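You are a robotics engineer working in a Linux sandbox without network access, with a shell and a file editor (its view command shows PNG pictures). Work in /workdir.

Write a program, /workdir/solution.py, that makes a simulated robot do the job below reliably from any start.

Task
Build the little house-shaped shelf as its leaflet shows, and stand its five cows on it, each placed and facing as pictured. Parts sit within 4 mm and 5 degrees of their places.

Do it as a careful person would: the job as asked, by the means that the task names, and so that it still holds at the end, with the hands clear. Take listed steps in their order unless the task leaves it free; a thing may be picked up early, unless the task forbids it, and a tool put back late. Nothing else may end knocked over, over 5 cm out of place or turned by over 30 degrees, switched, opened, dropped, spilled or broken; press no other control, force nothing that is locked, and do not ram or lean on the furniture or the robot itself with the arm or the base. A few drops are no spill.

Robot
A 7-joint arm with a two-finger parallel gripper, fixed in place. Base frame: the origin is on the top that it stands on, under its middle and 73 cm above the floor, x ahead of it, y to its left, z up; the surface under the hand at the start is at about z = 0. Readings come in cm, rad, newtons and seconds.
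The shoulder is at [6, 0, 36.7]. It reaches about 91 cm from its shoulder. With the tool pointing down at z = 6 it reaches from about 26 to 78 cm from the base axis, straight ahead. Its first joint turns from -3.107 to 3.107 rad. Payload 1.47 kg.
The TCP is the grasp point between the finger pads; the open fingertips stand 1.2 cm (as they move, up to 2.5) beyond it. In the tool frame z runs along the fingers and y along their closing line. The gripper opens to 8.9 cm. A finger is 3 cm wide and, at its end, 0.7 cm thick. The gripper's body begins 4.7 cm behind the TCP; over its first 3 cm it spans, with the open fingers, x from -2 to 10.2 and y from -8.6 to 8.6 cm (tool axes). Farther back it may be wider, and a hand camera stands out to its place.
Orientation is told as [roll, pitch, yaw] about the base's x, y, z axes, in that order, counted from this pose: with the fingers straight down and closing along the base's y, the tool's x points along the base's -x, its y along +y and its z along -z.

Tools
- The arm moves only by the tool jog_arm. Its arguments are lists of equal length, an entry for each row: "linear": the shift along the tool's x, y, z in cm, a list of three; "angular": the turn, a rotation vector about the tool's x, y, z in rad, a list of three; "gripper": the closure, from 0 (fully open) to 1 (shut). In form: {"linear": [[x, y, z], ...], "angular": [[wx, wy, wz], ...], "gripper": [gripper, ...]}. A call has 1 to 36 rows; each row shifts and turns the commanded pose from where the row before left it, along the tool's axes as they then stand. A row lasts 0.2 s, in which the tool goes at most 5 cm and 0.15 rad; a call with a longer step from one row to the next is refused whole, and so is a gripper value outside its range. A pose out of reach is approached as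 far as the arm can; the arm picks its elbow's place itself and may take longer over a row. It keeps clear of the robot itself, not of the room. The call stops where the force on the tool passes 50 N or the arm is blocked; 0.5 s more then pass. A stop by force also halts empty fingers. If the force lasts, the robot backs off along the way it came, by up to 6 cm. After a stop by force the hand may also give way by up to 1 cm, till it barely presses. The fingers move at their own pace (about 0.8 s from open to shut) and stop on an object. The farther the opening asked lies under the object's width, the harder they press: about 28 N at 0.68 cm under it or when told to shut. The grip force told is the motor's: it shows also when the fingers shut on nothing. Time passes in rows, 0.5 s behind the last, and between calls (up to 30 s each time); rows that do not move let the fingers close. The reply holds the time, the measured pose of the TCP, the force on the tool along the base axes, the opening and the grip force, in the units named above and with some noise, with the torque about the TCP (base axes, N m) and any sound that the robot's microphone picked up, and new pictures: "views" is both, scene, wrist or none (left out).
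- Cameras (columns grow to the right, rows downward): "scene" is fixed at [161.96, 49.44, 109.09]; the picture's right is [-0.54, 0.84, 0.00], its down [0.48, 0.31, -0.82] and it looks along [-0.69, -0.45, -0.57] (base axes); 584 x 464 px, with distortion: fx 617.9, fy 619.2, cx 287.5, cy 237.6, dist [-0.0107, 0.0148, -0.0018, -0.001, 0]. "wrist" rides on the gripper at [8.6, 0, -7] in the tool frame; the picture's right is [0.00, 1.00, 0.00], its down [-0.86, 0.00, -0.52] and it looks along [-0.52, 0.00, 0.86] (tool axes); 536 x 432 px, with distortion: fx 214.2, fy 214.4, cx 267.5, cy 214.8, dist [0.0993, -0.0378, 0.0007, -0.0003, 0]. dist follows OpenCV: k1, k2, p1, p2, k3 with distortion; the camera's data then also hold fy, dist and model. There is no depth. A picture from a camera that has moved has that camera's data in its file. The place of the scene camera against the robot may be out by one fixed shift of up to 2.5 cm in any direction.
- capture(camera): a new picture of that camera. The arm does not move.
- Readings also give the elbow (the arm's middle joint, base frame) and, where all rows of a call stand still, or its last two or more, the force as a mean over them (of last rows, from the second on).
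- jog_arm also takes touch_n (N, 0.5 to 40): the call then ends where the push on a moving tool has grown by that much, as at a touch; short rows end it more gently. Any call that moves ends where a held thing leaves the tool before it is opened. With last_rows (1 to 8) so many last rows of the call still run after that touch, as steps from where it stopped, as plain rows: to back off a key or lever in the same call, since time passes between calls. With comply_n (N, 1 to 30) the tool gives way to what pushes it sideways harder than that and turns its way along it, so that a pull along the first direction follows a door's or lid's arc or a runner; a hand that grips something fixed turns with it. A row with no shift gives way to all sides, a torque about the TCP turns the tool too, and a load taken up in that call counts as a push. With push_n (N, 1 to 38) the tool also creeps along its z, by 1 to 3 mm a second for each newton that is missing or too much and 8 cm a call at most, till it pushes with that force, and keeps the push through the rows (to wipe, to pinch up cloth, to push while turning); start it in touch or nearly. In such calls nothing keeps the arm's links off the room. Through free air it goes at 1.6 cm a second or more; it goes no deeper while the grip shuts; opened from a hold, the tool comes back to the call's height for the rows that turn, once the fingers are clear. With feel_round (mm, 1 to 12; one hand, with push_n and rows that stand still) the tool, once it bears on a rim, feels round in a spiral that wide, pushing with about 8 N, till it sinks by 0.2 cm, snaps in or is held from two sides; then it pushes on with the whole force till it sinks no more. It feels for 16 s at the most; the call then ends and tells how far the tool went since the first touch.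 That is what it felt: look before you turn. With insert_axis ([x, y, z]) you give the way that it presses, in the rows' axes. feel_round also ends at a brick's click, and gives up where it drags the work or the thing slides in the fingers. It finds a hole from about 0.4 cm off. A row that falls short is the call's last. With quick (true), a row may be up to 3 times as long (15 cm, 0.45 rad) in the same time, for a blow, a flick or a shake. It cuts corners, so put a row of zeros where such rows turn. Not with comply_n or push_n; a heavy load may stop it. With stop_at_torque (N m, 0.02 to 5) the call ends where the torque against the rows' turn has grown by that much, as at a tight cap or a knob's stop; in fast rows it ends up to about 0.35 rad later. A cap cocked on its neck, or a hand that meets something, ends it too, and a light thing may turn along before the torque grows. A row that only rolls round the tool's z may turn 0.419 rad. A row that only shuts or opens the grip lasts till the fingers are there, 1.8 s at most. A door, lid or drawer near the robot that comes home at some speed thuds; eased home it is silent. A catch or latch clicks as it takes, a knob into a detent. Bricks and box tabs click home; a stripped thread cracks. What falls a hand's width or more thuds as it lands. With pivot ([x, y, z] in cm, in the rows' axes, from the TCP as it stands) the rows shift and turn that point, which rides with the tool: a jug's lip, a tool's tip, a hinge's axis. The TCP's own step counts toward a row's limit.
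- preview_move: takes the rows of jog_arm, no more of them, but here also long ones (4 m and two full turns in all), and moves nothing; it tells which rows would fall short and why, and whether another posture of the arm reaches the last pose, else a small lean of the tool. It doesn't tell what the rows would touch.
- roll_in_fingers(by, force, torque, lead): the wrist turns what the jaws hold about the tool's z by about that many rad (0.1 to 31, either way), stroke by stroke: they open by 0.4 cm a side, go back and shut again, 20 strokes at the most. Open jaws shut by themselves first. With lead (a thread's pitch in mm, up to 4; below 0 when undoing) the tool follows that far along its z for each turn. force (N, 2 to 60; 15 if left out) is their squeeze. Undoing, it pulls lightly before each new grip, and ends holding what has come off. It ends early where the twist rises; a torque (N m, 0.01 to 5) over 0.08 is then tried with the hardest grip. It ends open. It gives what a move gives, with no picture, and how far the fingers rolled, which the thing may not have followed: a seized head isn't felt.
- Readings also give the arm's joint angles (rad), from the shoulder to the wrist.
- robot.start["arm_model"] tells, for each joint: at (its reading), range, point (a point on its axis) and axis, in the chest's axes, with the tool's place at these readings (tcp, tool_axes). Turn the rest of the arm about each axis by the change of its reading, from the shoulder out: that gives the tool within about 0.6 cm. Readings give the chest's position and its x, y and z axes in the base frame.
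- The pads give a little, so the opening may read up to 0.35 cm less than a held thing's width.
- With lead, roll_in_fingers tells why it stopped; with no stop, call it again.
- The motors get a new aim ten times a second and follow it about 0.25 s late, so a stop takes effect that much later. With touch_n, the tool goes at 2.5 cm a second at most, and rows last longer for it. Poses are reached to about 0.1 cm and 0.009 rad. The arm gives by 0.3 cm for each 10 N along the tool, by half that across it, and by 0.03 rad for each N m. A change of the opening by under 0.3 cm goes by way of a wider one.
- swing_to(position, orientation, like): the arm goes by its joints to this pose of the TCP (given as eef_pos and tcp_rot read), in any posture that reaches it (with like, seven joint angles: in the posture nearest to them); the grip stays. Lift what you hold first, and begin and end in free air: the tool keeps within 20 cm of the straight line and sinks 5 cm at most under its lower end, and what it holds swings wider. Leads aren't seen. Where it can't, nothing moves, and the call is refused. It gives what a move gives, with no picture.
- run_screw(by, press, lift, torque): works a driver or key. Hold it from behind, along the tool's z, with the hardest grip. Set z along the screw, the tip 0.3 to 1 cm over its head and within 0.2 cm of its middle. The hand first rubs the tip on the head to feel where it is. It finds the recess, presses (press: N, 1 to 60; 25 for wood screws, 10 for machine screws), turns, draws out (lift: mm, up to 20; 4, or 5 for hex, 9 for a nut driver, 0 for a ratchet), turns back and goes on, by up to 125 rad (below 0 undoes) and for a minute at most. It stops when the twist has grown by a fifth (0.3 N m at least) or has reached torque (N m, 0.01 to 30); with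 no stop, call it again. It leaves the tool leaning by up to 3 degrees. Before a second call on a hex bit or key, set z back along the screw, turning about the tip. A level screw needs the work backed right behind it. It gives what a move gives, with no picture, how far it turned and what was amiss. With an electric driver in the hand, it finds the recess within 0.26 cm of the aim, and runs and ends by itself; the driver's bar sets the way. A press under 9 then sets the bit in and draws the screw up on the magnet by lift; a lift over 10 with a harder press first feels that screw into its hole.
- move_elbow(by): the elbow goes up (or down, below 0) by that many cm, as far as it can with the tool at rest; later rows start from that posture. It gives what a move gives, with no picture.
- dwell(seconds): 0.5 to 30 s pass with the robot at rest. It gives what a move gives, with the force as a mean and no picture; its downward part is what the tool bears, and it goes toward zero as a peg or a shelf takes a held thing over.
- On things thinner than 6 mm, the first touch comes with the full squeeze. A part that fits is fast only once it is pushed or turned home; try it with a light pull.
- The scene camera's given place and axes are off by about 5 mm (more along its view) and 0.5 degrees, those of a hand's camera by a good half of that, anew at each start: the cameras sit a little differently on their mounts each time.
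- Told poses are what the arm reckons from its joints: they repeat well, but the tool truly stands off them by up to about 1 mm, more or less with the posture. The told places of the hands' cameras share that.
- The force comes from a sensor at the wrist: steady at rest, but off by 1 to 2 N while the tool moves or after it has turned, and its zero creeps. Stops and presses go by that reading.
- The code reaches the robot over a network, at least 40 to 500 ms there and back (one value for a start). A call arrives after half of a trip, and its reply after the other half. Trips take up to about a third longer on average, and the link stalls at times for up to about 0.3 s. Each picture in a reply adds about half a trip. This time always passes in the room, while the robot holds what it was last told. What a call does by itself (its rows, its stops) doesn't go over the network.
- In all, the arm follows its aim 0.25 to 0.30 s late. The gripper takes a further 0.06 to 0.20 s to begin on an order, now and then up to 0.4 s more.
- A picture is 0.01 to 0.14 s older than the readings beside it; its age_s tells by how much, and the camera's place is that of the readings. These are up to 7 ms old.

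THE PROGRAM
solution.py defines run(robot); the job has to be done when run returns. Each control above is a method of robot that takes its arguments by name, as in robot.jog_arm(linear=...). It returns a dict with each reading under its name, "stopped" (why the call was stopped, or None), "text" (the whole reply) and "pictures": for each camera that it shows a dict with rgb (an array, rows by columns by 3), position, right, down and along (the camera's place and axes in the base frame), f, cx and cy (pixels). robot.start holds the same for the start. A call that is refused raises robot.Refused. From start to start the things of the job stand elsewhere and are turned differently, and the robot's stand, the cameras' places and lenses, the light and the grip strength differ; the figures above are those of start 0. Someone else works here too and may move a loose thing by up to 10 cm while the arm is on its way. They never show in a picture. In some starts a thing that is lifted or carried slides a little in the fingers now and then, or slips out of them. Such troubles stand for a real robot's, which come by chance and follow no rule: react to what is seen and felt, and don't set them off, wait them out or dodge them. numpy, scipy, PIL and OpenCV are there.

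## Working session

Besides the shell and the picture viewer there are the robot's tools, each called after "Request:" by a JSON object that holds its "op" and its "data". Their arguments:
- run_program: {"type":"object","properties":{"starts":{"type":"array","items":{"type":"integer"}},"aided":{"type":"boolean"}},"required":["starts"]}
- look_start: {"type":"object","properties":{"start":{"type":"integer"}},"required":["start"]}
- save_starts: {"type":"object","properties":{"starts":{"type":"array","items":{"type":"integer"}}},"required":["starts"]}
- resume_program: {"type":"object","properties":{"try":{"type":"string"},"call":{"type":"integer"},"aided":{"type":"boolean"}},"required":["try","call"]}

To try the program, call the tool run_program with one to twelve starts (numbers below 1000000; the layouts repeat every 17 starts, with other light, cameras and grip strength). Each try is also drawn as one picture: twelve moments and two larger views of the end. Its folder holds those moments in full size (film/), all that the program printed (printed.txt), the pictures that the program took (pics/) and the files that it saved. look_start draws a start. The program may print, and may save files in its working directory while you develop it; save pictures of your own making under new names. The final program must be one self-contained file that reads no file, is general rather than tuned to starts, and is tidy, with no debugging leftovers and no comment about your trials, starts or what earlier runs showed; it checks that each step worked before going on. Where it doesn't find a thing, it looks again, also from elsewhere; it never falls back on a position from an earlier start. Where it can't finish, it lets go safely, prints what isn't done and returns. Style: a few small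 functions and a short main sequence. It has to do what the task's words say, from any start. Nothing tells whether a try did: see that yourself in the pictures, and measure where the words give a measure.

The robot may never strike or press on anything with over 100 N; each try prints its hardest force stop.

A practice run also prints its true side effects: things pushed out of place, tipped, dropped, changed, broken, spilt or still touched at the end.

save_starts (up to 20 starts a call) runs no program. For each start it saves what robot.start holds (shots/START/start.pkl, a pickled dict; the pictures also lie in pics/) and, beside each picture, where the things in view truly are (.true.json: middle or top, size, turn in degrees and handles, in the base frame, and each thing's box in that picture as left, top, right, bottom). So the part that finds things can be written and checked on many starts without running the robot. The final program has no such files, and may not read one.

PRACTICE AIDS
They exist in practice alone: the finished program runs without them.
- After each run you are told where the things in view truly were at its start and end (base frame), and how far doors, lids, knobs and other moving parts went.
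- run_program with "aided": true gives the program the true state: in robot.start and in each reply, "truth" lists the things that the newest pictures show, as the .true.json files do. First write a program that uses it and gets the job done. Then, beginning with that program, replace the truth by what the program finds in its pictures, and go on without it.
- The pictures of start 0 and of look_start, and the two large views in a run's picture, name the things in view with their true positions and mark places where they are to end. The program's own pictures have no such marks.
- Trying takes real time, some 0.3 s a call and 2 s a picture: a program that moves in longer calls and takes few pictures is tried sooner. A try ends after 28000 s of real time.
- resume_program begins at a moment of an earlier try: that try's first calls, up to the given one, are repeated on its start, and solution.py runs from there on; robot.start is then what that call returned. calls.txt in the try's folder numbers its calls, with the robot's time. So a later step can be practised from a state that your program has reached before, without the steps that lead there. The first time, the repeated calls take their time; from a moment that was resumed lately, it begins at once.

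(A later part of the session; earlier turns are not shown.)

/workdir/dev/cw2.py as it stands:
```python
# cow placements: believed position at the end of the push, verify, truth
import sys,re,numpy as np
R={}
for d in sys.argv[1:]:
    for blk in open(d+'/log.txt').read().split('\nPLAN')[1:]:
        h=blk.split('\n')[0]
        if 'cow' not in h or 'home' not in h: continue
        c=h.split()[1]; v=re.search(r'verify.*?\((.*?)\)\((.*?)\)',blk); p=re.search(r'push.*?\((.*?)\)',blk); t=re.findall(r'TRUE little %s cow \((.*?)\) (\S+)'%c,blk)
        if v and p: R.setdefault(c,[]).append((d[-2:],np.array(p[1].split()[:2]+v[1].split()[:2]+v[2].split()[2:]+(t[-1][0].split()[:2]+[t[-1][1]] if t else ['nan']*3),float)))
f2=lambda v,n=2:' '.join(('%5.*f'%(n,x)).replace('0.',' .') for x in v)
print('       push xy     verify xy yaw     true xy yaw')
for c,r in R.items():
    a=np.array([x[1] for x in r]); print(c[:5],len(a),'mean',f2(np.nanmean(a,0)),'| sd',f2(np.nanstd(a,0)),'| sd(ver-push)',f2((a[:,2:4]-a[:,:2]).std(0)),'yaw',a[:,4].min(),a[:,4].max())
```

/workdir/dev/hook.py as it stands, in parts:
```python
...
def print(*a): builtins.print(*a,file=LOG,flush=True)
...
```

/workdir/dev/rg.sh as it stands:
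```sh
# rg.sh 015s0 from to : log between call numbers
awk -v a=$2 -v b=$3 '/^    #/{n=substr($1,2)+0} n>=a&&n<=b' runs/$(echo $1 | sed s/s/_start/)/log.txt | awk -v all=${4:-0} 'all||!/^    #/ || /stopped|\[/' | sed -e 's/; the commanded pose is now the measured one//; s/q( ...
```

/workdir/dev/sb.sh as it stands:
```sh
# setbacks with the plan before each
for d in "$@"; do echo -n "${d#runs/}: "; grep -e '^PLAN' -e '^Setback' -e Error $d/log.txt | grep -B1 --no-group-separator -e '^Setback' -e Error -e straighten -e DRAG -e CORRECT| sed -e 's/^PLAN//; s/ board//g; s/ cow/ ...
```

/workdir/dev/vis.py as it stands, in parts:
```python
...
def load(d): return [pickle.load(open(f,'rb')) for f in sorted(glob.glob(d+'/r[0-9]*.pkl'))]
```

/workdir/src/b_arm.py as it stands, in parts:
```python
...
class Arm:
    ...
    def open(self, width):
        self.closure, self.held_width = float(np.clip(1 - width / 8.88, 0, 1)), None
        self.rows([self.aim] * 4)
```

Request:
{"op": "run_program", "data": {"starts": [51,52,53,54,55,56,57,58,60,63,65,66], "aided": true}}

```text
start 51: the program ran to its end; ended at 1546 s after 727 calls; force stops 0; side effects: none; picture: runs/020_start51/film.png
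truly, at the start (base frame, cm): green plinth middle [35.0, -32.1, 1.1], turned -176.0 degrees; grooved side board middle [65.0, -19.9, 1.7], turned 108.0 degrees; grooved side board middle [56.4, -22.6, 1.7], turned 108.0 degrees; pointed back slat middle [16.3, -21.3, 1.3], turned -157.0 degrees; pointed back slat middle [10.1, -23.9, 1.3], turned -157.0 degrees; pointed back slat middle [3.9, -26.5, 1.3], turned -157.0 degrees; sliding shelf board middle [41.1, -13.5, 0.5], turned 135.0 degrees; slotted top board middle [65.2, -46.3, 0.5], turned 46.0 degrees; gable roof middle [7.1, -43.2, 5.6], turned -170.0 degrees; little black cow middle [51.0, -39.6, 2.4], turned -162.0 degrees; little pink cow middle [50.0, -46.3, 2.4], turned 62.0 degrees; little brown cow middle [28.4, -41.9, 2.4], turned 98.0 degrees; little white cow middle [27.0, -16.3, 2.4], turned -102.0 degrees; little yellow cow middle [38.5, -41.6, 2.4], turned 15.0 degrees; pine batten frame middle [60.7, -21.1, 0.5], turned -162.0 degrees
truly, at the end (base frame, cm): green plinth middle [35.0, -32.1, 1.1], turned -176.0 degrees; grooved side board middle [26.2, -32.2, 9.4], turned 4.0 degrees; grooved side board middle [43.8, -31.1, 9.4], turned -176.0 degrees; pointed back slat middle [35.3, -35.1, 9.3], turned 4.0 degrees; pointed back slat middle [40.4, -34.8, 9.3], turned 4.0 degrees; sliding shelf board middle [35.0, -31.7, 9.1], turned 4.0 degrees; slotted top board middle [35.0, -31.7, 16.5], turned -176.0 degrees; gable roof middle [35.1, -31.6, 22.6], turned 3.0 degrees; little black cow middle [39.0, -31.4, 4.6], turned -176.0 degrees; little pink cow middle [31.2, -31.9, 4.6], turned 4.0 degrees; little brown cow middle [38.9, -31.4, 12.0], turned -177.0 degrees; little white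 cow middle [31.1, -32.0, 12.0], turned 2.0 degrees; little yellow cow middle [34.9, -31.7, 19.4], turned -176.0 degrees

start 52: the program ran to its end; ended at 489 s after 239 calls; force stops 0; side effects: none; picture: runs/020_start52/film.png
truly, at the start (base frame, cm): green plinth middle [35.3, -31.2, 1.1], turned 178.0 degrees; grooved side board middle [62.3, -15.1, 1.7], turned 101.0 degrees; grooved side board middle [53.5, -16.8, 1.7], turned 101.0 degrees; pointed back slat middle [13.4, -26.2, 1.3], turned 159.0 degrees; pointed back slat middle [7.1, -23.8, 1.3], turned 159.0 degrees; pointed back slat middle [0.9, -21.4, 1.3], turned 159.0 degrees; sliding shelf board middle [33.7, -10.2, 0.5], turned 146.0 degrees; slotted top board middle [67.3, -35.2, 0.5], turned 163.0 degrees; gable roof middle [8.7, -45.4, 5.6], turned -179.0 degrees; little black cow middle [51.5, -39.6, 2.4], turned 62.0 degrees; little pink cow middle [60.2, -46.5, 2.4], turned -165.0 degrees; little brown cow middle [40.1, -22.3, 2.4], turned 7.0 degrees; little white cow middle [35.7, -44.7, 2.4], turned 109.0 degrees; little yellow cow middle [44.3, -43.5, 2.4], turned 170.0 degrees; pine batten frame middle [57.9, -15.8, 0.5], turned -169.0 degrees
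truly, at the end (base frame, cm): green plinth middle [35.3, -31.2, 1.1], turned 178.0 degrees; grooved side board middle [26.5, -30.5, 9.4], turned -2.0 degrees; grooved side board middle [44.1, -31.0, 9.4], turned 178.0 degrees; pointed back slat middle [13.4, -26.2, 1.3], turned 159.0 degrees; pointed back slat middle [7.1, -23.8, 1.3], turned 159.0 degrees; pointed back slat middle [0.9, -21.4, 1.3], turned 159.0 degrees; sliding shelf board middle [33.7, -10.2, 0.5], turned 146.0 degrees; slotted top board middle [67.3, -35.2, 0.5], turned 163.0 degrees; gable roof middle [8.7, -45.4, 5.6], turned -179.0 degrees; little black cow middle [39.4, -30.8, 4.6], turned -179.0 degrees; little pink cow middle [93.8, -38.6, 1.2], turned 51.0 degrees; little brown cow middle [40.1, -22.3, 2.4], turned 7.0 degrees; little white cow middle [35.7, -44.7, 2.4], turned 109.0 degrees; little yellow cow middle [44.3, -43.5, 2.4], turned 170.0 degrees; pine batten frame middle [57.9, -15.8, 0.5], turned -169.0 degrees

start 53: the program ran to its end; ended at 1576 s after 670 calls; force stops 0; side effects: none; picture: runs/020_start53/film.png
truly, at the start (base frame, cm): green plinth middle [40.3, -26.6, 1.1], turned -171.0 degrees; grooved side board middle [70.5, -13.7, 1.7], turned 90.0 degrees; grooved side board middle [61.5, -13.7, 1.7], turned 90.0 degrees; pointed back slat middle [20.8, -24.7, 1.3], turned 169.0 degrees; pointed back slat middle [14.2, -23.4, 1.3], turned 169.0 degrees; pointed back slat middle [7.6, -22.2, 1.3], turned 169.0 degrees; sliding shelf board middle [35.5, -3.8, 0.5], turned -149.0 degrees; slotted top board middle [73.0, -38.7, 0.5], turned 133.0 degrees; gable roof middle [11.6, -39.0, 5.6], turned 179.0 degrees; little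 black cow middle [35.0, -38.2, 2.4], turned 90.0 degrees; little pink cow middle [60.6, -27.8, 2.4], turned 86.0 degrees; little brown cow middle [27.9, -38.9, 2.4], turned 90.0 degrees; little white cow middle [39.7, -39.4, 2.4], turned -91.0 degrees; little yellow cow middle [48.7, -37.3, 2.4], turned 82.0 degrees; pine batten frame middle [66.0, -13.5, 0.5], turned -180.0 degrees; pine batten frame middle [14.2, -23.1, 0.5], turned 169.0 degrees
truly, at the end (base frame, cm): green plinth middle [40.3, -26.6, 1.1], turned -171.0 degrees; grooved side board middle [31.5, -27.5, 9.4], turned 9.0 degrees; grooved side board middle [48.9, -24.7, 9.4], turned -171.0 degrees; pointed back slat middle [45.9, -28.7, 9.3], turned 9.0 degrees; pointed back slat middle [40.8, -29.5, 9.3], turned 9.0 degrees; pointed back slat middle [35.7, -30.3, 9.3], turned 9.0 degrees; sliding shelf board middle [40.2, -26.0, 9.1], turned 9.0 degrees; slotted top board middle [73.0, -38.7, 0.5], turned 133.0 degrees; gable roof middle [11.6, -39.0, 5.6], turned 179.0 degrees; little black cow middle [44.1, -25.4, 4.6], turned -171.0 degrees; little pink cow middle [36.2, -26.6, 4.6], turned 8.0 degrees; little brown cow middle [44.0, -25.3, 12.0], turned -169.0 degrees; little white cow middle [21.8, -26.4, 1.5], turned 127.0 degrees; little yellow cow middle [43.6, -8.9, 2.4], turned 91.0 degrees

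start 54: the program ran to its end; ended at 3182 s after 1604 calls; force stops 0; side effects: none; picture: runs/020_start54/film.png
truly, at the start (base frame, cm): green plinth middle [44.6, -27.3, 1.1], turned -177.0 degrees; grooved side board middle [77.6, -17.1, 1.7], turned 103.0 degrees; grooved side board middle [68.8, -19.2, 1.7], turned 103.0 degrees; pointed back slat middle [25.3, -17.7, 1.3], turned -178.0 degrees; pointed back slat middle [18.6, -18.0, 1.3], turned -178.0 degrees; pointed back slat middle [11.9, -18.2, 1.3], turned -178.0 degrees; sliding shelf board middle [55.8, -6.7, 0.5], turned 88.0 degrees; slotted top board middle [74.9, -36.4, 0.5], turned -180.0 degrees; gable roof middle [20.7, -37.4, 5.6], turned -179.0 degrees; little black cow middle [38.1, -3.8, 2.4], turned -32.0 degrees; little pink cow middle [70.6, -45.5, 2.4], turned -150.0 degrees; little brown cow middle [36.5, -17.6, 2.4], turned -145.0 degrees; little white cow middle [37.3, -38.7, 2.4], turned 110.0 degrees; little yellow cow middle [46.3, -39.2, 2.4], turned 1.0 degrees; pine batten frame middle [18.6, -17.7, 0.5], turned -178.0 degrees; cow shelf leaflet middle [43.7, -53.9, 13.3], turned -179.0 degrees
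truly, at the end (base frame, cm): green plinth middle [44.7, -27.4, 1.1], turned -177.0 degrees; grooved side board middle [35.9, -27.4, 9.4], turned 3.0 degrees; grooved side board middle [53.4, -26.4, 9.4], turned -177.0 degrees; sliding shelf board middle [44.6, -26.5, 9.1], turned 4.0 degrees; slotted top board middle [44.7, -26.9, 16.5], turned 3.0 degrees; gable roof middle [44.7, -26.8, 22.6], turned 3.0 degrees; little black cow middle [48.6, -26.7, 4.6], turned -175.0 degrees; little pink cow middle [40.7, -27.1, 4.6], turned 5.0 degrees; little brown cow middle [48.6, -26.6, 12.0], turned -178.0 degrees; little white cow middle [40.6, -27.1, 12.0], turned 3.0 degrees; little yellow cow middle [44.8, -26.8, 19.4], turned -176.0 degrees; pine batten frame middle [18.0, -17.6, 0.5], turned -178.0 degrees

start 55: the program ran to its end; ended at 2329 s after 1037 calls; force stops 0; side effects: none; picture: runs/020_start55/film.png
truly, at the start (base frame, cm): green plinth middle [49.0, -25.3, 1.1], turned -178.0 degrees; grooved side board middle [81.9, -17.7, 1.7], turned 84.0 degrees; grooved side board middle [73.0, -16.8, 1.7], turned 84.0 degrees; pointed back slat middle [31.1, -24.4, 1.3], turned 174.0 degrees; pointed back slat middle [24.4, -23.7, 1.3], turned 174.0 degrees; pointed back slat middle [17.7, -23.1, 1.3], turned 174.0 degrees; sliding shelf board middle [42.1, -5.7, 0.5], turned 31.0 degrees; slotted top board middle [78.0, -34.3, 0.5], turned 177.0 degrees; gable roof middle [18.9, -48.6, 5.6], turned 90.0 degrees; little black cow middle [45.7, -34.8, 2.4], turned 91.0 degrees; little pink cow middle [64.1, -36.5, 2.4], turned 94.0 degrees; little brown cow middle [59.1, -13.2, 2.4], turned -13.0 degrees; little white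 cow middle [55.2, -37.6, 2.4], turned 91.0 degrees; little yellow cow middle [39.1, -37.4, 2.4], turned -174.0 degrees; pine batten frame middle [24.4, -23.4, 0.5], turned 174.0 degrees; pine batten frame middle [77.4, -17.1, 0.5], turned 174.0 degrees
truly, at the end (base frame, cm): green plinth middle [49.0, -25.3, 1.1], turned -178.0 degrees; grooved side board middle [40.2, -25.1, 9.4], turned 2.0 degrees; grooved side board middle [57.8, -24.5, 9.4], turned -178.0 degrees; pointed back slat middle [49.1, -28.3, 9.3], turned 2.0 degrees; pointed back slat middle [43.9, -28.5, 9.3], turned 2.0 degrees; pointed back slat middle [54.3, -28.1, 9.3], turned 2.0 degrees; sliding shelf board middle [49.0, -24.3, 9.1], turned 2.0 degrees; slotted top board middle [78.0, -34.3, 0.5], turned 177.0 degrees; gable roof middle [18.9, -48.6, 5.6], turned 90.0 degrees; little brown cow middle [53.0, -24.6, 12.0], turned -176.0 degrees; little white cow middle [62.1, -37.3, 1.3], turned -119.0 degrees; little yellow cow middle [39.1, -37.4, 2.4], turned -174.0 degrees

start 56: the program ran to its end; ended at 1336 s after 672 calls; force stops 0; side effects: none; picture: runs/020_start56/film.png
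truly, at the start (base frame, cm): green plinth middle [40.8, -29.1, 1.1], turned -175.0 degrees; grooved side board middle [71.2, -25.9, 1.7], turned 107.0 degrees; grooved side board middle [62.6, -28.5, 1.7], turned 107.0 degrees; pointed back slat middle [18.9, -21.7, 1.3], turned -169.0 degrees; pointed back slat middle [12.3, -22.9, 1.3], turned -169.0 degrees; pointed back slat middle [5.7, -24.1, 1.3], turned -169.0 degrees; sliding shelf board middle [39.0, -12.4, 0.5], turned -40.0 degrees; slotted top board middle [62.1, -46.2, 0.5], turned 175.0 degrees; gable roof middle [8.4, -42.4, 5.6], turned 179.0 degrees; little black cow middle [35.8, -46.2, 2.4], turned -92.0 degrees; little pink cow middle [44.5, -42.2, 2.4], turned 16.0 degrees; little brown cow middle [27.6, -41.4, 2.4], turned 108.0 degrees; little white cow middle [34.9, -39.3, 2.4], turned -5.0 degrees; little yellow cow middle [53.5, -13.7, 2.4], turned -62.0 degrees; pine batten frame middle [66.8, -27.0, 0.5], turned -163.0 degrees; cow shelf leaflet middle [48.6, -61.6, 13.3], turned 180.0 degrees
truly, at the end (base frame, cm): green plinth middle [40.8, -29.1, 1.1], turned -175.0 degrees; grooved side board middle [32.0, -29.3, 9.4], turned 5.0 degrees; grooved side board middle [49.5, -27.9, 9.4], turned -175.0 degrees; sliding shelf board middle [40.7, -28.6, 9.1], turned -175.0 degrees; slotted top board middle [40.7, -28.5, 16.5], turned -175.0 degrees; gable roof middle [40.8, -28.5, 22.6], turned -175.0 degrees; little pink cow middle [36.8, -28.8, 4.6], turned 6.0 degrees; little white cow middle [36.7, -28.9, 12.0], turned 3.0 degrees; little yellow cow middle [40.7, -28.5, 19.4], turned -175.0 degrees; pine batten frame middle [66.8, -27.0, 0.5], turned -163.0 degrees

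start 57: the program ran to its end; ended at 381 s after 189 calls; force stops 0; side effects: none; picture: runs/020_start57/film.png
truly, at the start (base frame, cm): green plinth middle [34.9, -27.7, 1.1], turned 176.0 degrees; grooved side board middle [64.2, -22.9, 1.7], turned 82.0 degrees; grooved side board middle [55.3, -21.6, 1.7], turned 82.0 degrees; pointed back slat middle [17.4, -22.0, 1.3], turned 177.0 degrees; pointed back slat middle [10.7, -21.6, 1.3], turned 177.0 degrees; pointed back slat middle [4.0, -21.2, 1.3], turned 177.0 degrees; sliding shelf board middle [32.3, -11.4, 0.5], turned 151.0 degrees; slotted top board middle [65.0, -40.8, 0.5], turned 180.0 degrees; gable roof middle [8.5, -42.5, 5.6], turned -180.0 degrees; little black cow middle [63.9, -55.3, 2.4], turned -4.0 degrees; little pink cow middle [46.2, -37.8, 2.4], turned 99.0 degrees; little brown cow middle [2.5, -49.4, 2.4], turned -151.0 degrees; little white cow middle [31.4, -41.4, 2.4], turned 6.0 degrees; little yellow cow middle [45.7, -44.8, 2.4], turned 147.0 degrees; pine batten frame middle [59.8, -22.1, 0.5], turned 172.0 degrees
truly, at the end (base frame, cm): green plinth middle [34.9, -27.7, 1.1], turned 176.0 degrees; grooved side board middle [43.7, -27.8, 9.4], turned 176.0 degrees; grooved side board middle [26.1, -26.7, 9.4], turned -4.0 degrees; pointed back slat middle [17.4, -22.0, 1.3], turned 177.0 degrees; pointed back slat middle [10.7, -21.6, 1.3], turned 177.0 degrees; pointed back slat middle [4.0, -21.2, 1.3], turned 177.0 degrees; sliding shelf board middle [32.3, -11.4, 0.5], turned 151.0 degrees; slotted top board middle [65.0, -40.8, 0.5], turned 180.0 degrees; gable roof middle [8.5, -42.5, 5.6], turned -180.0 degrees; little black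 cow middle [61.9, -63.1, 2.4], turned -20.0 degrees; little pink cow middle [46.2, -37.8, 2.4], turned 99.0 degrees; little brown cow middle [2.5, -49.4, 2.4], turned -151.0 degrees; little white cow middle [31.4, -41.4, 2.4], turned 6.0 degrees; little yellow cow middle [45.7, -44.8, 2.4], turned 147.0 degrees; pine batten frame middle [59.8, -22.1, 0.5], turned 172.0 degrees

start 58: the program ran to its end; ended at 1460 s after 668 calls; force stops 0; side effects: none; picture: runs/020_start58/film.png
truly, at the start (base frame, cm): green plinth middle [28.6, -31.0, 1.1], turned -94.0 degrees; grooved side board middle [26.6, -4.1, 1.7], turned 174.0 degrees; grooved side board middle [25.7, -13.1, 1.7], turned 174.0 degrees; pointed back slat middle [28.4, -49.5, 1.3], turned -106.0 degrees; pointed back slat middle [26.5, -56.0, 1.3], turned -106.0 degrees; pointed back slat middle [24.6, -62.4, 1.3], turned -106.0 degrees; sliding shelf board middle [12.7, -32.0, 0.5], turned 74.0 degrees; slotted top board middle [42.3, -6.0, 0.5], turned -94.0 degrees; gable roof middle [42.6, -60.5, 5.6], turned -89.0 degrees; little black cow middle [40.4, -32.4, 2.4], turned 36.0 degrees; little pink cow middle [40.1, -20.7, 2.4], turned 8.0 degrees; little brown cow middle [54.2, -55.2, 2.4], turned 57.0 degrees; little white cow middle [50.7, 0.5, 2.4], turned -62.0 degrees; little yellow cow middle [21.8, 8.4, 2.4], turned -170.0 degrees; cow shelf leaflet middle [58.1, -29.1, 13.3], turned -90.0 degrees; pine batten frame middle [26.0, -8.6, 0.5], turned -96.0 degrees
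truly, at the end (base frame, cm): green plinth middle [28.7, -31.0, 1.1], turned -94.0 degrees; grooved side board middle [28.9, -22.2, 9.4], turned -94.0 degrees; grooved side board middle [27.5, -39.7, 9.4], turned 86.0 degrees; pointed back slat middle [32.0, -26.0, 9.3], turned 86.0 degrees; pointed back slat middle [31.2, -36.4, 9.3], turned 86.0 degrees; pointed back slat middle [31.6, -31.2, 9.3], turned 86.0 degrees; sliding shelf board middle [28.3, -31.0, 9.1], turned -94.0 degrees; slotted top board middle [28.2, -31.0, 16.5], turned -94.0 degrees; gable roof middle [28.2, -30.9, 22.6], turned -94.0 degrees; little brown cow middle [28.5, -27.1, 12.0], turned -94.0 degrees; little yellow cow middle [28.2, -31.1, 19.4], turned -94.0 degrees; cow shelf leaflet middle [58.1, -29.1, 13.3], turned -90.0 degrees; pine batten frame middle [26.0, -8.6, 0.5], turned -96.0 degrees

start 60: the program ran to its end; ended at 1791 s after 764 calls; force stops 0; side effects: none; picture: runs/020_start60/film.png
truly, at the start (base frame, cm): green plinth middle [31.1, -39.4, 1.1], turned -91.0 degrees; grooved side board middle [26.1, -7.8, 1.7], turned 180.0 degrees; grooved side board middle [26.1, -16.8, 1.7], turned 180.0 degrees; pointed back slat middle [19.9, -58.9, 1.3], turned -108.0 degrees; pointed back slat middle [17.8, -65.3, 1.3], turned -108.0 degrees; pointed back slat middle [15.7, -71.6, 1.3], turned -108.0 degrees; sliding shelf board middle [19.9, -41.5, 0.5], turned -92.0 degrees; slotted top board middle [46.6, -9.1, 0.5], turned 89.0 degrees; gable roof middle [42.9, -72.6, 5.6], turned 105.0 degrees; little black cow middle [39.8, -46.9, 2.4], turned -105.0 degrees; little pink cow middle [36.0, -24.0, 2.4], turned -162.0 degrees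; little brown cow middle [38.5, -56.2, 2.4], turned -14.0 degrees; little white cow middle [44.9, -38.4, 2.4], turned 75.0 degrees; little yellow cow middle [11.4, -31.4, 2.4], turned -124.0 degrees; pine batten frame middle [17.6, -65.2, 0.5], turned -108.0 degrees
truly, at the end (base frame, cm): green plinth middle [31.1, -39.4, 1.1], turned -91.0 degrees; grooved side board middle [30.5, -48.2, 9.4], turned 89.0 degrees; grooved side board middle [30.7, -30.6, 9.4], turned -91.0 degrees; pointed back slat middle [34.1, -34.3, 9.3], turned 89.0 degrees; pointed back slat middle [34.2, -44.7, 9.3], turned 89.0 degrees; pointed back slat middle [34.0, -39.4, 9.3], turned 89.0 degrees; sliding shelf board middle [30.4, -39.4, 9.1], turned -91.0 degrees; slotted top board middle [30.6, -39.5, 16.5], turned 90.0 degrees; gable roof middle [30.6, -39.4, 22.6], turned 90.0 degrees; little black cow middle [30.6, -35.5, 4.6], turned -89.0 degrees; little pink cow middle [30.6, -43.4, 4.6], turned 87.0 degrees; little brown cow middle [30.6, -35.5, 12.0], turned -88.0 degrees; little white cow middle [30.4, -43.2, 12.0], turned 89.0 degrees; little yellow cow middle [30.5, -39.4, 19.4], turned -90.0 degrees

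start 63: the program ran to its end; ended at 1537 s after 735 calls; force stops 0; side effects: none; picture: runs/020_start63/film.png
truly, at the start (base frame, cm): green plinth middle [49.1, -31.8, 1.1], turned 179.0 degrees; grooved side board middle [81.8, -22.3, 1.7], turned 90.0 degrees; grooved side board middle [72.8, -22.3, 1.7], turned 90.0 degrees; pointed back slat middle [31.8, -23.4, 1.3], turned 164.0 degrees; pointed back slat middle [25.4, -21.6, 1.3], turned 164.0 degrees; pointed back slat middle [18.9, -19.8, 1.3], turned 164.0 degrees; sliding shelf board middle [55.5, -20.3, 0.5], turned 179.0 degrees; slotted top board middle [76.2, -40.5, 0.5], turned 154.0 degrees; gable roof middle [19.0, -53.8, 5.6], turned -84.0 degrees; little black cow middle [26.8, -42.8, 2.4], turned 89.0 degrees; little pink cow middle [60.4, -42.5, 2.4], turned 90.0 degrees; little brown cow middle [45.9, -11.7, 2.4], turned -125.0 degrees; little white cow middle [54.3, -41.6, 2.4], turned 143.0 degrees; little yellow cow middle [32.8, -37.2, 2.4], turned -77.0 degrees; pine batten frame middle [25.4, -21.3, 0.5], turned 164.0 degrees; pine batten frame middle [77.4, -22.1, 0.5], turned 180.0 degrees
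truly, at the end (base frame, cm): green plinth middle [49.0, -31.8, 1.1], turned 179.0 degrees; grooved side board middle [40.2, -31.2, 9.4], turned -1.0 degrees; grooved side board middle [57.9, -31.5, 9.4], turned 179.0 degrees; sliding shelf board middle [49.1, -31.5, 9.1], turned 0.0 degrees; slotted top board middle [49.0, -31.4, 16.5], turned 179.0 degrees; gable roof middle [49.1, -31.4, 22.6], turned -1.0 degrees; little black cow middle [52.9, -31.4, 4.6], turned 179.0 degrees; little pink cow middle [45.2, -31.3, 4.6], turned 0.0 degrees; little brown cow middle [53.1, -31.4, 12.0], turned -180.0 degrees; little white cow middle [45.1, -31.4, 12.0], turned -2.0 degrees; little yellow cow middle [49.0, -31.4, 19.4], turned 180.0 degrees

start 65: the program ran to its end; ended at 1740 s after 848 calls; force stops 0; side effects: none; picture: runs/020_start65/film.png
truly, at the start (base frame, cm): green plinth middle [38.8, -24.5, 1.1], turned -176.0 degrees; grooved side board middle [72.0, -20.8, 1.7], turned 76.0 degrees; grooved side board middle [63.3, -18.6, 1.7], turned 76.0 degrees; pointed back slat middle [18.6, -21.6, 1.3], turned -159.0 degrees; pointed back slat middle [12.3, -24.0, 1.3], turned -159.0 degrees; pointed back slat middle [6.0, -26.4, 1.3], turned -159.0 degrees; sliding shelf board middle [43.8, -11.8, 0.5], turned -160.0 degrees; slotted top board middle [66.3, -36.2, 0.5], turned 171.0 degrees; gable roof middle [12.2, -39.9, 5.6], turned 180.0 degrees; little black cow middle [28.0, -35.1, 2.4], turned 78.0 degrees; little pink cow middle [51.2, -39.2, 2.4], turned 98.0 degrees; little brown cow middle [29.5, -11.5, 2.4], turned 93.0 degrees; little white cow middle [37.4, -37.9, 2.4], turned 136.0 degrees; little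 yellow cow middle [44.2, -35.7, 2.4], turned 74.0 degrees; pine batten frame middle [67.7, -19.5, 0.5], turned 166.0 degrees; cow shelf leaflet middle [38.2, -56.2, 13.3], turned 180.0 degrees
truly, at the end (base frame, cm): green plinth middle [38.8, -24.5, 1.1], turned -177.0 degrees; grooved side board middle [30.0, -24.6, 9.4], turned 3.0 degrees; grooved side board middle [47.6, -23.5, 9.4], turned -177.0 degrees; pointed back slat middle [33.8, -27.8, 9.3], turned 3.0 degrees; pointed back slat middle [39.0, -27.5, 9.3], turned -177.0 degrees; sliding shelf board middle [38.8, -23.8, 9.1], turned 2.0 degrees; slotted top board middle [38.8, -24.1, 16.5], turned -177.0 degrees; gable roof middle [38.8, -24.0, 22.6], turned -177.0 degrees; little black cow middle [42.7, -23.8, 4.6], turned -178.0 degrees; little pink cow middle [34.8, -24.2, 4.6], turned 4.0 degrees; little brown cow middle [42.9, -23.6, 12.0], turned -177.0 degrees; little white cow middle [34.9, -24.3, 12.0], turned 2.0 degrees; little yellow cow middle [38.8, -24.0, 19.4], turned -176.0 degrees; pine batten frame middle [67.7, -19.5, 0.5], turned 166.0 degrees

start 66: the program ran to its end; ended at 1719 s after 840 calls; force stops 0; side effects: none; picture: runs/020_start66/film.png
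truly, at the start (base frame, cm): green plinth middle [54.0, -32.4, 1.1], turned 175.0 degrees; grooved side board middle [82.3, -16.8, 1.7], turned 60.0 degrees; grooved side board middle [74.5, -12.3, 1.7], turned 60.0 degrees; pointed back slat middle [34.6, -20.9, 1.3], turned -178.0 degrees; pointed back slat middle [27.9, -21.1, 1.3], turned -178.0 degrees; pointed back slat middle [21.2, -21.3, 1.3], turned -178.0 degrees; sliding shelf board middle [57.6, -10.2, 0.5], turned 52.0 degrees; slotted top board middle [75.7, -43.5, 0.5], turned -175.0 degrees; gable roof middle [27.0, -41.8, 5.6], turned 174.0 degrees; little black cow middle [21.1, -52.1, 2.4], turned -102.0 degrees; little pink cow middle [84.1, -30.3, 2.4], turned 107.0 degrees; little brown cow middle [46.8, -45.0, 2.4], turned -26.0 degrees; little white cow middle [56.0, -44.6, 2.4], turned 97.0 degrees; little yellow cow middle [60.9, -42.4, 2.4], turned 95.0 degrees; pine batten frame middle [27.9, -20.8, 0.5], turned -178.0 degrees
truly, at the end (base frame, cm): green plinth middle [54.0, -32.4, 1.1], turned 175.0 degrees; grooved side board middle [45.3, -31.2, 9.4], turned -5.0 degrees; grooved side board middle [62.9, -32.6, 9.4], turned 175.0 degrees; sliding shelf board middle [54.1, -31.7, 9.1], turned 175.0 degrees; slotted top board middle [54.0, -31.9, 16.5], turned -5.0 degrees; gable roof middle [54.1, -31.8, 22.6], turned 175.0 degrees; little black cow middle [58.0, -32.1, 4.6], turned 176.0 degrees; little pink cow middle [50.2, -31.7, 4.6], turned -4.0 degrees; little brown cow middle [58.1, -32.3, 12.0], turned 176.0 degrees; little white cow middle [50.2, -31.6, 12.0], turned -6.0 degrees; little yellow cow middle [54.1, -31.9, 19.4], turned 175.0 degrees; pine batten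 frame middle [27.9, -20.8, 0.5], turned -178.0 degrees
```

```bash
cd /workdir; W=900 sh dev/sb.sh runs/020_*
```

```text
020_start51: #378 slat:9 g0|#431 straighten|#442 straighten|#506 white:13 g4|#544 top:5 DRAG P|

020_start52: #127 pink:11 g4|!part slipped out of the fingers|11x !hand cannot get at the pink|

020_start53: #333 slat:7 g0|#396 straighten|#456 white:13 g4|!part slipped out of the fingers|#584 white:13 g4|!part slipped out of the fingers|6x !hand cannot get at the white|

020_start54: #24 side:3 g496 P|!part slipped out of the fingers|#52 side:3 g0|!side does not go in|#288 black:14 g4|#318 ACCEPT CORRECT|#318 pink:11 g149 P|!part slipped out of the fingers|#350 pink:11 DRAG P|!fingers missed the pink|#436 shelf:6 g1|!part slipped out of the fingers|!shelf is nowhere to be seen|#638 slat:8 g0|!slat is not where it was|#678 straighten|#715 slat:9 g0|!slat is not where it was|#756 straighten|#756 slat:9 g0|!slat is not where it was|#801 straighten|#801 slat:9 g5|!slat does not go in|!part slipped out of the fingers|#1000 straighten|#1000 slat:9 g14 P|!slat is not properly between the fingers|#1060 straighten|#1060 slat:9 g15 P|!slat is not where it was|#1104 straighten|#1128 slat:9 g0|#1262 straighten|#1285 brown:12 g4|#1322 ACCEPT CORRECT|#1450 yellow:10 g0|!yellow is not where it was|

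020_start55: #22 side:3 g3|#56 side:4 DRAG P|#132 black:14 g4|!black is not where it was|#205 pink:11 g4|!part slipped out of the fingers|#269 shelf:6 g1|!part slipped out of the fingers|#335 slat:7 g0|!part slipped out of the fingers|#365 slat:7 g0|!slat is not where it was|#389 slat:7 g0|!arm falls short|#458 slat:7 g2|!part slipped out of the fingers|#508 slat:8 g2|!slat is not where it was|#648 slat:8 g2|!part slipped out of the fingers|#692 straighten|#763 slat:8 g23 P|!slat is not where it was|#789 slat:8 g23 P|!slat is not where it was|#936 white:13 g2 P|!part slipped out of the fingers|11x !hand cannot get at the white|

020_start56: #311 slat:8 g1|#370 straighten|

020_start57: #103 black:14 g204 P|!black is not where it was|11x !hand cannot get at the black|

020_start58: #325 slat:8 g1|#380 straighten|#391 straighten|

020_start60: #123 black:14 g4|!part slipped out of the fingers|#235 pink:11 g0 P|!part slipped out of the fingers|#485 slat:9 g1|#542 straighten|#553 straighten|

020_start63: #40 side:4 g0|#83 side:3 DRAG P|#322 slat:7 g223 P|!slat is not where it was|#577 top:5 g68 P|#616 straighten|

020_start65: #340 slat:7 g8|!part slipped out of the fingers|#380 straighten|#380 slat:7 g8|!slat does not go in|#583 brown:12 g4|#618 ACCEPT CORRECT|#756 roof:2 g0|#806 roof:2 g0 CORRECT|

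020_start66: #126 black:14 g4|#155 pink:11 DRAG P|#181 pink:11 DRAG P|#207 pink:11 DRAG P|#267 shelf:6 g1|!shelf is not where it was|#396 slat:8 g0|!slat is not where it was|#472 slat:9 g2|#600 straighten|
```

```bash
cd /workdir && sh dev/rg.sh 020s52 130 141 1 | cut -c1-150; grep 'find#' runs/020_start52/log.txt | tail -4 | cut -c1-160; echo; sh dev/rg.sh 020s57 103 125 | grep -v stock | cut -c1-160
```

```text
#130 swi 0  t284 (48.87 -38.66 24.20) F(.2 .0 -.2) w 3.15 .0   
#131 swi 0  t286 (61.14 -46.17 21.89) F(.4 .3 -.3) w 3.15 .0   
#132 jog 19  t291 (61.16 -46.13 8.93) F(.3 -.1 .0) w 3.15 .1   
#133 jog 1 V t291 (61.14 -46.13 8.94) F(.0 -.1 -.0) w 3.15 .1   
TRUE side (8.8 -.5 9.4) .0 0
check#133 pink c q0.86 v0.99 c0.00 (-.00 .10 .01)(-.0 .0 -.2)
find#133 pink c True  q0.84 v0.99 (.00 -.10 .01)(.0 -.0 -.2) 
#134 jog 1  t293 (61.09 -46.24 8.96) F(.0 -.1 -.0) w 3.15 .1   
#135 jog 13 touch=6 t296 (61.20 -46.23 3.93) F(.2 -.1 .1) w 3.15 .0   
#136 jog 4  t298 (61.21 -46.25 4.07) F(-.6 -.3 2.4) w 2.07 27.7   
#137 jog 5  t300 (61.16 -46.23 6.92) F(.1 -.2 -.3) w 2.07 27.7   
#138 jog 28  t306 (61.25 -46.25 25.91) F(-.1 .2 -.1) w .0 22.4   ['heard: thud']
Setback: the part slipped out of the fingers
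#139 jog 4  t308 (61.25 -46.25 25.89) F(.1 .2 .0) w .4 .2   
#140 jog 1  t308 (61.25 -46.25 25.89) F(.1 .1 .0) w .4 .0   
#141 swi 0  t310 (52.23 -30.40 24.09) F(.5 .6 .6) w .4 .0   
  find#101 black  True  q0.72 v1.00 (-0.03 0.04 0.00)(-0.0 0.0 0.1) 
  find#133 pink c True  q0.84 v0.99 (0.00 -0.10 0.01)(0.0 -0.0 -0.2) 
  find#156 pink c False FALLEN q0.00 v1.00 (60.3 -46.5 2.4)(0 0 0) [([93.8, -38.6, 1.2], 51.0, 89)]
  find#171 pink c True FALLEN q0.41 v0.36 (29.7 -63.6 19.5)(135 75 -143) [([93.8, -38.6, 1.2], 51.0, 89)]

verify#103 side  3 q0.89 v0.61 (.01 .02 .01)(-.2 .1 -.5)
PLAN#103 black cow : 14 g204 park(71 -3 2)
check#107 black  q0.00 v1.00 c0.00 (.00 .00 .00)(-.0 -.0 .0)
find#107 black  True  q0.88 v1.00 (-1.88 -7.87 .01)(.0 -.0 -15.4) 
find#107 black  True  q0.84 v1.00 (.00 .00 .00)(.0 .0 .0) 
Setback: the black cow is not where it was
find#122 black  True FALLEN q0.81 v1.00 (61.9 -63.0 2.4)(-20 0 0) [([61.9, -63.1, 2.4], -20.0, 0)]
Setback: the hand cannot get at the black cow
```

```bash
cd /workdir && sh dev/rg.sh 020s53 456 625 | grep -v -e stock -e TRUE -e check | cut -c1-170; echo;  sh dev/rg.sh 020s55 936 975 | grep -v -e stock -e TRUE -e check | cut -c1-170
```

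```text
PLAN#456 white cow : 13 g4 home
find#461 white  True  q0.95 v1.00 (-.00 -.05 .01)(.0 .0 -.6) 
#466 jog 28  t1068 (39.54 -38.42 17.86) F(-.3 .4 .8) w .0 22.0  st 18: the held thing left the tool ['heard: thud']
Setback: the part slipped out of the fingers
find#486 white  True FALLEN q0.92 v0.93 (45.4 -36.2 1.2)(64 -3 -86) [([45.5, -36.1, 1.3], 65.0, 91)]
PLAN#486 white cow : 10 g174 park(43 -9 2)
find#490 yellow True  q0.87 v0.64 (.23 -.15 .01)(-.0 -.0 -4.2) 
#499 jog 17 touch=5 t1165 (44.87 -9.19 4.19) F(.1 -.4 .4) w 5.41 25.0  st 17 
find#502 yellow True  q0.82 v1.00 (.02 .08 .01)(-.0 .0 -.3) 
PLAN#507 white cow : 13 g89 park(30 -6 1)
find#515 white  True  q0.94 v1.00 (.02 -.02 .01)(-.0 -.0 2.1) 
find#530 white  True  q0.91 v1.00 (.00 .11 .00)(.0 -.0 1.0) 
PLAN#535 white cow : 13 g137 park(30 -6 2)
find#539 white  True  q0.87 v1.00 (.23 -.13 .00)(-.0 -.0 -3.8) 
REFUSED#544 swing_to it found no way there; nothing moved (-.8 -.1 .7 2.7 -1.6 .3 .6)
#549 jog 16 touch=5 t1303 (31.10 -5.19 5.05) F(-.6 -.1 .8) w 4.83 26.6  st 15 
find#552 white  True  q0.97 v1.00 (-.34 -.18 .00)(-.0 .0 -11.7) 
PLAN#559 white cow : 13 g0 park(30 -6 2)
find#565 white  True  q0.85 v1.00 (-.16 .03 .01)(-.0 .0 .4) 
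#574 jog 17 touch=5 t1357 (30.07 -6.54 3.01) F(.5 -.6 .1) w 2.08 28.0  st 17 
find#577 white  True  q0.61 v0.95 (.18 -.14 -.00)(-.0 -.0 1.9) 
PLAN#584 white cow : 13 g4 home
find#592 white  True  q0.92 v0.99 (-.28 .05 .01)(-.0 .0 -1.9) 
#598 swi 0  t1409 (35.00 -26.24 25.24) F(-.2 .3 -.1) w .0 23.1   ['heard: thud']
Setback: the part slipped out of the fingers
find#618 white  True FALLEN q0.44 v0.98 (45.7 -23.2 23.0)(157 -41 102) [([21.8, -26.4, 1.5], 127.0, 84)]
Setback: the hand cannot get at the white cow

PLAN#936 white cow : 13 g2 park(56 -8 2)
find#942 white  True  q0.83 v1.00 (.01 .10 .01)(-.0 -.0 .7) 
#948 swi 0  t2135 (56.87 -23.53 24.56) F(.2 .6 .1) w .0 20.8  the held thing left the tool ['heard: thud']
Setback: the part slipped out of the fingers
find#968 white  True FALLEN q0.46 v1.00 (62.7 -32.4 13.8)(151 -63 120) [([62.1, -37.3, 1.3], -119.0, 91)]
Setback: the hand cannot get at the white cow
```

```bash
cd /workdir && cat > dev/ff.py <<'EOF'
# quality of finds of fallen parts against the truth
import sys,re,numpy as np,ast
R={}
for d in sys.argv[1:]:
    for l in open(d+'/log.txt'):
        m=re.match(r'  find#(\d+) (.*?) +True FALLEN q(\S+) v(\S+) \((.*?)\)\((.*?)\) (\[.*\])',l)
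        if m:
            p=np.array(m[5].split(),float); e=min(np.linalg.norm(p-t[0]) for t in ast.literal_eval(m[7]))
            if m[2]=='roof': continue
            if e>1: print(d[5:].replace('_start','s'),m[1],m[2],'q',m[3],'v',m[4],m[5],'err %.1f'%e)
            else: R.setdefault(m[2],[]).append(float(m[3]))
for k,v in R.items(): print(k,len(v),sorted(v)[:6],np.median(v))
EOF
python dev/ff.py runs/018_* runs/019_* runs/020_* | uniq -f2 | tail -30; cat dev/ts.py; cat dev/why2.py | head -20; sed -n 1,25p dev/ov.py
```

```text
018s28 276 shelf q 0.58 v 0.60 44.1 27.1 3.9 err 19.0
018s28 299 shelf q 0.65 v 0.58 43.5 27.0 3.9 err 18.9
018s28 313 black q 0.52 v 0.70 36.7 25.8 24.8 err 20.7
018s30 204 shelf q 0.57 v 0.73 41.1 -7.3 10.1 err 1.7
019s47 264 shelf q 0.57 v 0.66 39.2 -3.3 4.3 err 2.1
019s47 279 black q 0.50 v 0.74 54.9 -7.5 24.4 err 22.3
020s52 171 pink c q 0.41 v 0.36 29.7 -63.6 19.5 err 71.2
020s53 618 white q 0.44 v 0.98 45.7 -23.2 23.0 err 32.3
020s55 763 slat q 0.76 v 0.88 49.3 -34.3 3.8 err 2.3
020s55 789 slat q 0.67 v 0.97 49.3 -35.6 4.0 err 1.0
020s55 968 white q 0.46 v 1.00 62.7 -32.4 13.8 err 13.4
white 12 [0.66, 0.67, 0.67, 0.68, 0.7, 0.7] 0.705
shelf 5 [0.56, 0.76, 0.83, 0.84, 0.92] 0.83
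brown 12 [0.48, 0.5, 0.5, 0.52, 0.53, 0.54] 0.545
yellow 6 [0.6, 0.8, 0.84, 0.88, 0.88, 0.89] 0.86
pink c 15 [0.65, 0.67, 0.7, 0.73, 0.82, 0.84] 0.87
side b 10 [0.61, 0.69, 0.83, 0.84, 0.87, 0.9] 0.885
black 5 [0.67, 0.81, 0.83, 0.87, 0.91] 0.83
top bo 3 [0.85, 0.87, 0.98] 0.87
slat 16 [0.61, 0.61, 0.72, 0.77, 0.77, 0.78] 0.81
# stock views: measured vs true for house members.  ts.py 016s17:n1,n2 ...
import sys,time; A=sys.argv[1:]; __name__='x'
exec(open('dev/ov.py').read()); f2=lambda v,n=2:' '.join(('%.*f'%(n,x)).replace('0.','.') for x in v)
for a in A:
    d,ns=a.split(':'); V=[]; T=[]
    for n in ns.split(','):
        b,r=state('runs/'+d.replace('s','_start'),n); b.arm.rows=lambda *a,**k:None; V.append(b.view()); T+=r.get('truth',[])
    b.follow_plinth(V); o=[]; P=[t for t in T if t['name']=='green plinth'][0]
    for p in b.house():
        m=b.inspect(p,V); c=[(np.array(t['centre'])-P['centre'])@b.plinth.place[:3,:3]-p.home[:3,3] for t in T if p.kind.name in t['name']]
        o.append('%s q%s (%s|%s)%s'%(p.kind.name[:3],f2(m[1:3],1),f2((inv(b.plinth.place)@m.place-p.home)[:2,3]),f2(min(c,key=norm)[:2],1) if c else '',f2([np.degrees(norm(offset(m.place,p.place)[1]))],1)))
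    print(a,*o)
import sys; A=sys.argv[1:]; __name__='x'
exec(open('dev/tp.py').read()); np.set_printoptions(suppress=True,precision=2,linewidth=200)
def reasons(b,tools,ops,H):
    tools=np.array(tools); P,R=b.arm.solve(tools); R2=b.arm.solve(up(4,tools),P)[1]
    return [''.join(c*(not ok) for c,ok in zip('zhwIUfc',(t[2,2]<.2,above(H,t,hand_skin(o)),above(H,way_out(t,4)@t,hand_skin(o)[::3]),r,r2,above(H,w,FOREARM),t[2,0]>-.45))) for t,o,r,r2,w in zip(tools,ops,R,R2,b.arm.wrists(P))],P
for a in A:
    n,k=map(int,a.split(':')); b=world(n)
    for s in STEPS[:k]:
        p=[p for p in b.loose() if p.kind is s.kind][0]; p.home=s.homes[0]; p.place=b.plinth.place@p.home
    s=STEPS[k]; p=[p for p in b.loose() if p.kind is s.kind][0]
    if not ways_to_mount(b,s):
        W=[(i,j,room_in_house(b,h@g.tool,g.width),b.plinth.place@h@g.tool) for (i,g),(j,h) in product(enumerate(s.kind.firm),enumerate(s.homes[0]@COW_TILTS))]
        W=[w for w in W if w[2]>0.1]; r,P=reasons(b,[w[3] for w in W],[6]*len(W),b.heights(1,[b.plinth,*b.house()]))
        for w,x,q in zip(W,r,P): print(w[:2],round(w[2],2),x,q)
    else:
        G=s.kind.grasps; r,P=reasons(b,[p.place@g.tool for g in G],[g.width+1.2 for g in G],b.heights(TIGHT,b.loose()))
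        print(a,[(i,x,round((p.place@G[i].tool)[2,0],2)) for i,x in enumerate(r) if 'I' not in x and len(x)<3])
# usage: ov.py out.png dir:n dir:n ...   overlay of the believed outlines
import sys,pickle,glob
exec(''.join(open(f).read() for f in sorted(glob.glob('src/[a-e]_*.py'))))
def state(d,n):
    r,pl,mount,held,inh,names=pickle.load(open(f'{d}/r{int(n):03d}.pkl','rb'))[:6]
    class R: start=pickle.load(open('shots/0/start.pkl','rb'))
    b=Bench(R); b.mount[:]=mount
    if 'eef_pos' in r: b.arm.reply=r; b.arm.aim=b.arm.tool
    K={p.kind.name:p.kind for p in b.parts}
    for p,nm in zip(b.parts,names): p.kind=K[nm]
    for p,(pl_,h) in zip(b.parts,pl): p.place,p.home=pl_,h
    if held is not None: b.held,b.in_hand=b.parts[held],inh
    return b,r
def draw(b,r,S=1.5,lines=True):
    cam='wrist' if 'wrist' in r['pictures'] else 'scene'
    v=View(r['pictures'][cam],b.mount*(cam=='wrist')); im=cv2.resize(r['pictures'][cam]['rgb'][...,::-1],None,fx=S,fy=S,interpolation=cv2.INTER_CUBIC)
    im=np.uint8(255*(im/255)**.75)
    for p in b.parts if lines else []:
        if p.place is None or p.kind is LEAFLET: continue
        pl=b.arm.tool@b.in_hand if p is b.held else p.place
        try: pts,_=v.outline(p.kind.solids,pl)
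        except Exception: continue
        for u in (v.project(apply(pl,pts))+.5)*S-.5:
            if abs(u).max()<3000: cv2.circle(im,tuple(np.int32(np.round(u))),1,(0,0,255) if p is b.held else (0,255,255),-1)
    return im
```

```bash
cd /workdir && cat > dev/ev.py <<'EOF'
# final errors from the truth in the last pictures (aided runs)
import sys,glob,pickle,numpy as np
G={'side':[(-8.8,-.5,9.4),(8.8,-.5,9.4)],'slat':[(x,2.95,9.3) for x in(-5.2,0,5.2)],'shelf b':[(0,-.5,9.1)],'top b':[(0,-.5,16.5)],'roof':[(0,-.5,22.6)],'black':[(-4,-.5,4.6)],'pink':[(4,-.5,4.6)],'brown':[(-4,-.5,12)],'white':[(4,-.5,12)],'yellow':[(0,-.5,19.4)]}
for d in sys.argv[1:]:
    E={}
    for f in sorted(glob.glob(d+'/r[0-9]*.pkl'),key=lambda f:int(f.split('/r')[-1][:-4]))[-8:]:
        r,pl=pickle.load(open(f,'rb'))[:2]; T=r.get('truth') or []; P=[t for t in T if t['name']=='green plinth']
        for t in T if P else []:
            c=(np.array(t['centre'])-P[0]['centre'])@pl[0][0][:3,:3]+(0,0,1.1)
            for k,gs in G.items():
                for i,g in enumerate(gs):
                    if k in t['name'] and np.linalg.norm(c-g)<2: E[k,i]=(c-g,(t['yaw']-P[0]['yaw']+45)%90-45,t['tilt'])
    print(d[5:],len(E),'seen',*['%s%d(%.2f %.2f %.1f)%d,%d'%(k[:5],i,*e,y,t) for (k,i),(e,y,t) in E.items() if np.linalg.norm(e)>.24 or abs(y)>2 or t>1])
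EOF
python dev/ev.py runs/019_* runs/020_* | sed 's/\([ (-]\)0\./\1./g'; python dev/cw2.py runs/020_* | cut -c1-120; for s in 54 55 65; do echo -n "$s: "; grep -e 'TRUE sliding' -e '^PLAN' runs/020_start$s/log.txt | grep -B1 --no-group-separator TRUE | sed 's/ *TRUE sliding shelf board//; s/PLAN//' | tr '\n' ' ' | sed 's/\([ (-]\)0\./\1./g' | cut -c1-600; echo; done
```

```text
019_start35 13 seen brown0(.23 -.15 .0)2,0
019_start36 13 seen
019_start37 13 seen black0(.16 -.20 -.0)2,0
019_start38 13 seen slat2(.02 .27 -.0)0,1 white0(.19 .06 -.0)-3,0
019_start39 13 seen brown0(-.08 -.06 -.0)3,0
019_start40 13 seen
019_start42 13 seen black0(.24 .02 .0)0,0 white0(.04 -.05 -.0)4,0
019_start44 13 seen slat2(-.05 .21 -.0)0,2 black0(.23 -.11 .0)0,0 brown0(-.26 .05 .0)-1,0 white0(-.15 -.02 -.0)4,0
019_start45 13 seen black0(.19 .17 .0)0,0 brown0(.18 -.00 .0)3,0 yello0(.29 .10 .0)0,0
019_start46 13 seen pink0(-.09 .25 -.0)1,0 white0(.02 .15 -.0)-3,0
019_start47 4 seen side0(.39 -.06 .0)0,3 pink0(-.45 -.26 -.0)-1,0
019_start50 9 seen pink0(-.29 .03 -.0)-1,0
020_start51 13 seen
020_start52 3 seen black0(-.09 -.02 -.0)3,0
020_start53 9 seen brown0(.14 -.28 -.0)2,0
020_start54 13 seen shelf0(.09 -.48 -.0)1,0 yello0(-.05 -.27 -.0)1,0 roof0(.07 -.30 -.0)0,0
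020_start55 9 seen shelf0(-.04 -.49 .0)0,0
020_start56 13 seen black0(.04 -.17 .0)3,0
020_start57 2 seen
020_start58 13 seen
020_start60 13 seen slat2(.05 .20 .0)0,2 brown0(.09 -.07 -.0)3,0 white0(-.21 -.18 .0)0,0
020_start63 13 seen
020_start65 13 seen
020_start66 13 seen
       push xy     verify xy yaw     true xy yaw
black 11 mean - .02   .03   .03 - .13   .58 -3.96 - .57  1.09 | sd   .05   .03   .06   .08  1.42   .08   .11  1.56 | sd(
pink 10 mean - .05   .03 - .01 - .01 - .65  3.92 - .48   .40 | sd   .04   .03   .06   .07  1.15   .11   .07  1.20 | sd(v
brown 10 mean - .01   .04   .02 - .12   .23 -3.98 - .59   .80 | sd   .03   .03   .07   .12  1.02   .09   .11  1.25 | sd(
white 8 mean - .02   .03 - .03 - .05 -1.04  3.95 - .47 - .75 | sd   .03   .02   .05   .06  1.37   .09   .12   .97 | sd(v
yello 8 mean - .00   .00 - .03 - .07   .45   .04 - .54   .50 | sd   .04   .03   .07   .05   .19   .07   .12   .50 | sd(v
54: #483 shelf board : 6 g1 home  (.1 -4.5 9.1) .0 1  (.1 -2.7 9.1) .0 0  (-.0 -.5 9.1) .0 0 #520 slat : 7 g0 home  (-.0 -.7 9.1) 1.0 0  (.0 -.8 9.1) 2.0 0 #756 slat : 9 g0 home  (.1 -.8 9.1) 2.0 0 #801 slat : 9 g5 home  (.0 -.8 9.1) 2.0 0  (.1 -.8 9.1) 2.0 0  (.1 -1.0 9.1) 1.0 0 #1000 slat : 9 g14 park(25 -18 1)  (.1 -.9 9.1) 1.0 0 #1128 slat : 9 g0 home  (.0 -1.0 9.1) 1.0 0  (.1 -1.0 9.1) 1.0 0 

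55: #298 shelf board : 6 g1 home  (-.0 -4.2 9.1) .0 0  (.0 -2.6 9.1) .0 0  (-.0 -.4 9.1) .0 0 #389 slat : 7 g0 home  (-.0 -.5 9.1) .0 0 #648 slat : 8 g2 home  (-.0 -.4 9.1) 1.0 0 #692 slat : 8 g3 home  (-.0 -.9 9.1) .0 0  (-.0 -1.0 9.1) .0 0 

65: #199 shelf board : 6 g7 home  (-.1 -4.3 9.1) .0 0  (-.1 -2.7 9.1) 1.0 0  (-.1 -.3 9.1) 1.0 0 #242 slat : 9 g0 home  (-.0 -.3 9.1) 1.0 0 #282 slat : 8 g1 home  (-.0 -.5 9.1) .0 0 #380 slat : 7 g8 home  (-.0 -.6 9.1) .0 0  (-.0 -.6 9.1) -1.0 0  (-.0 -.7 9.1) -1.0 0 #806 roof : 2 g0 CORRECT  (-.1 -.7 9.1) -1.0 0  (-.0 -.7 9.1) -1.0 0 
```

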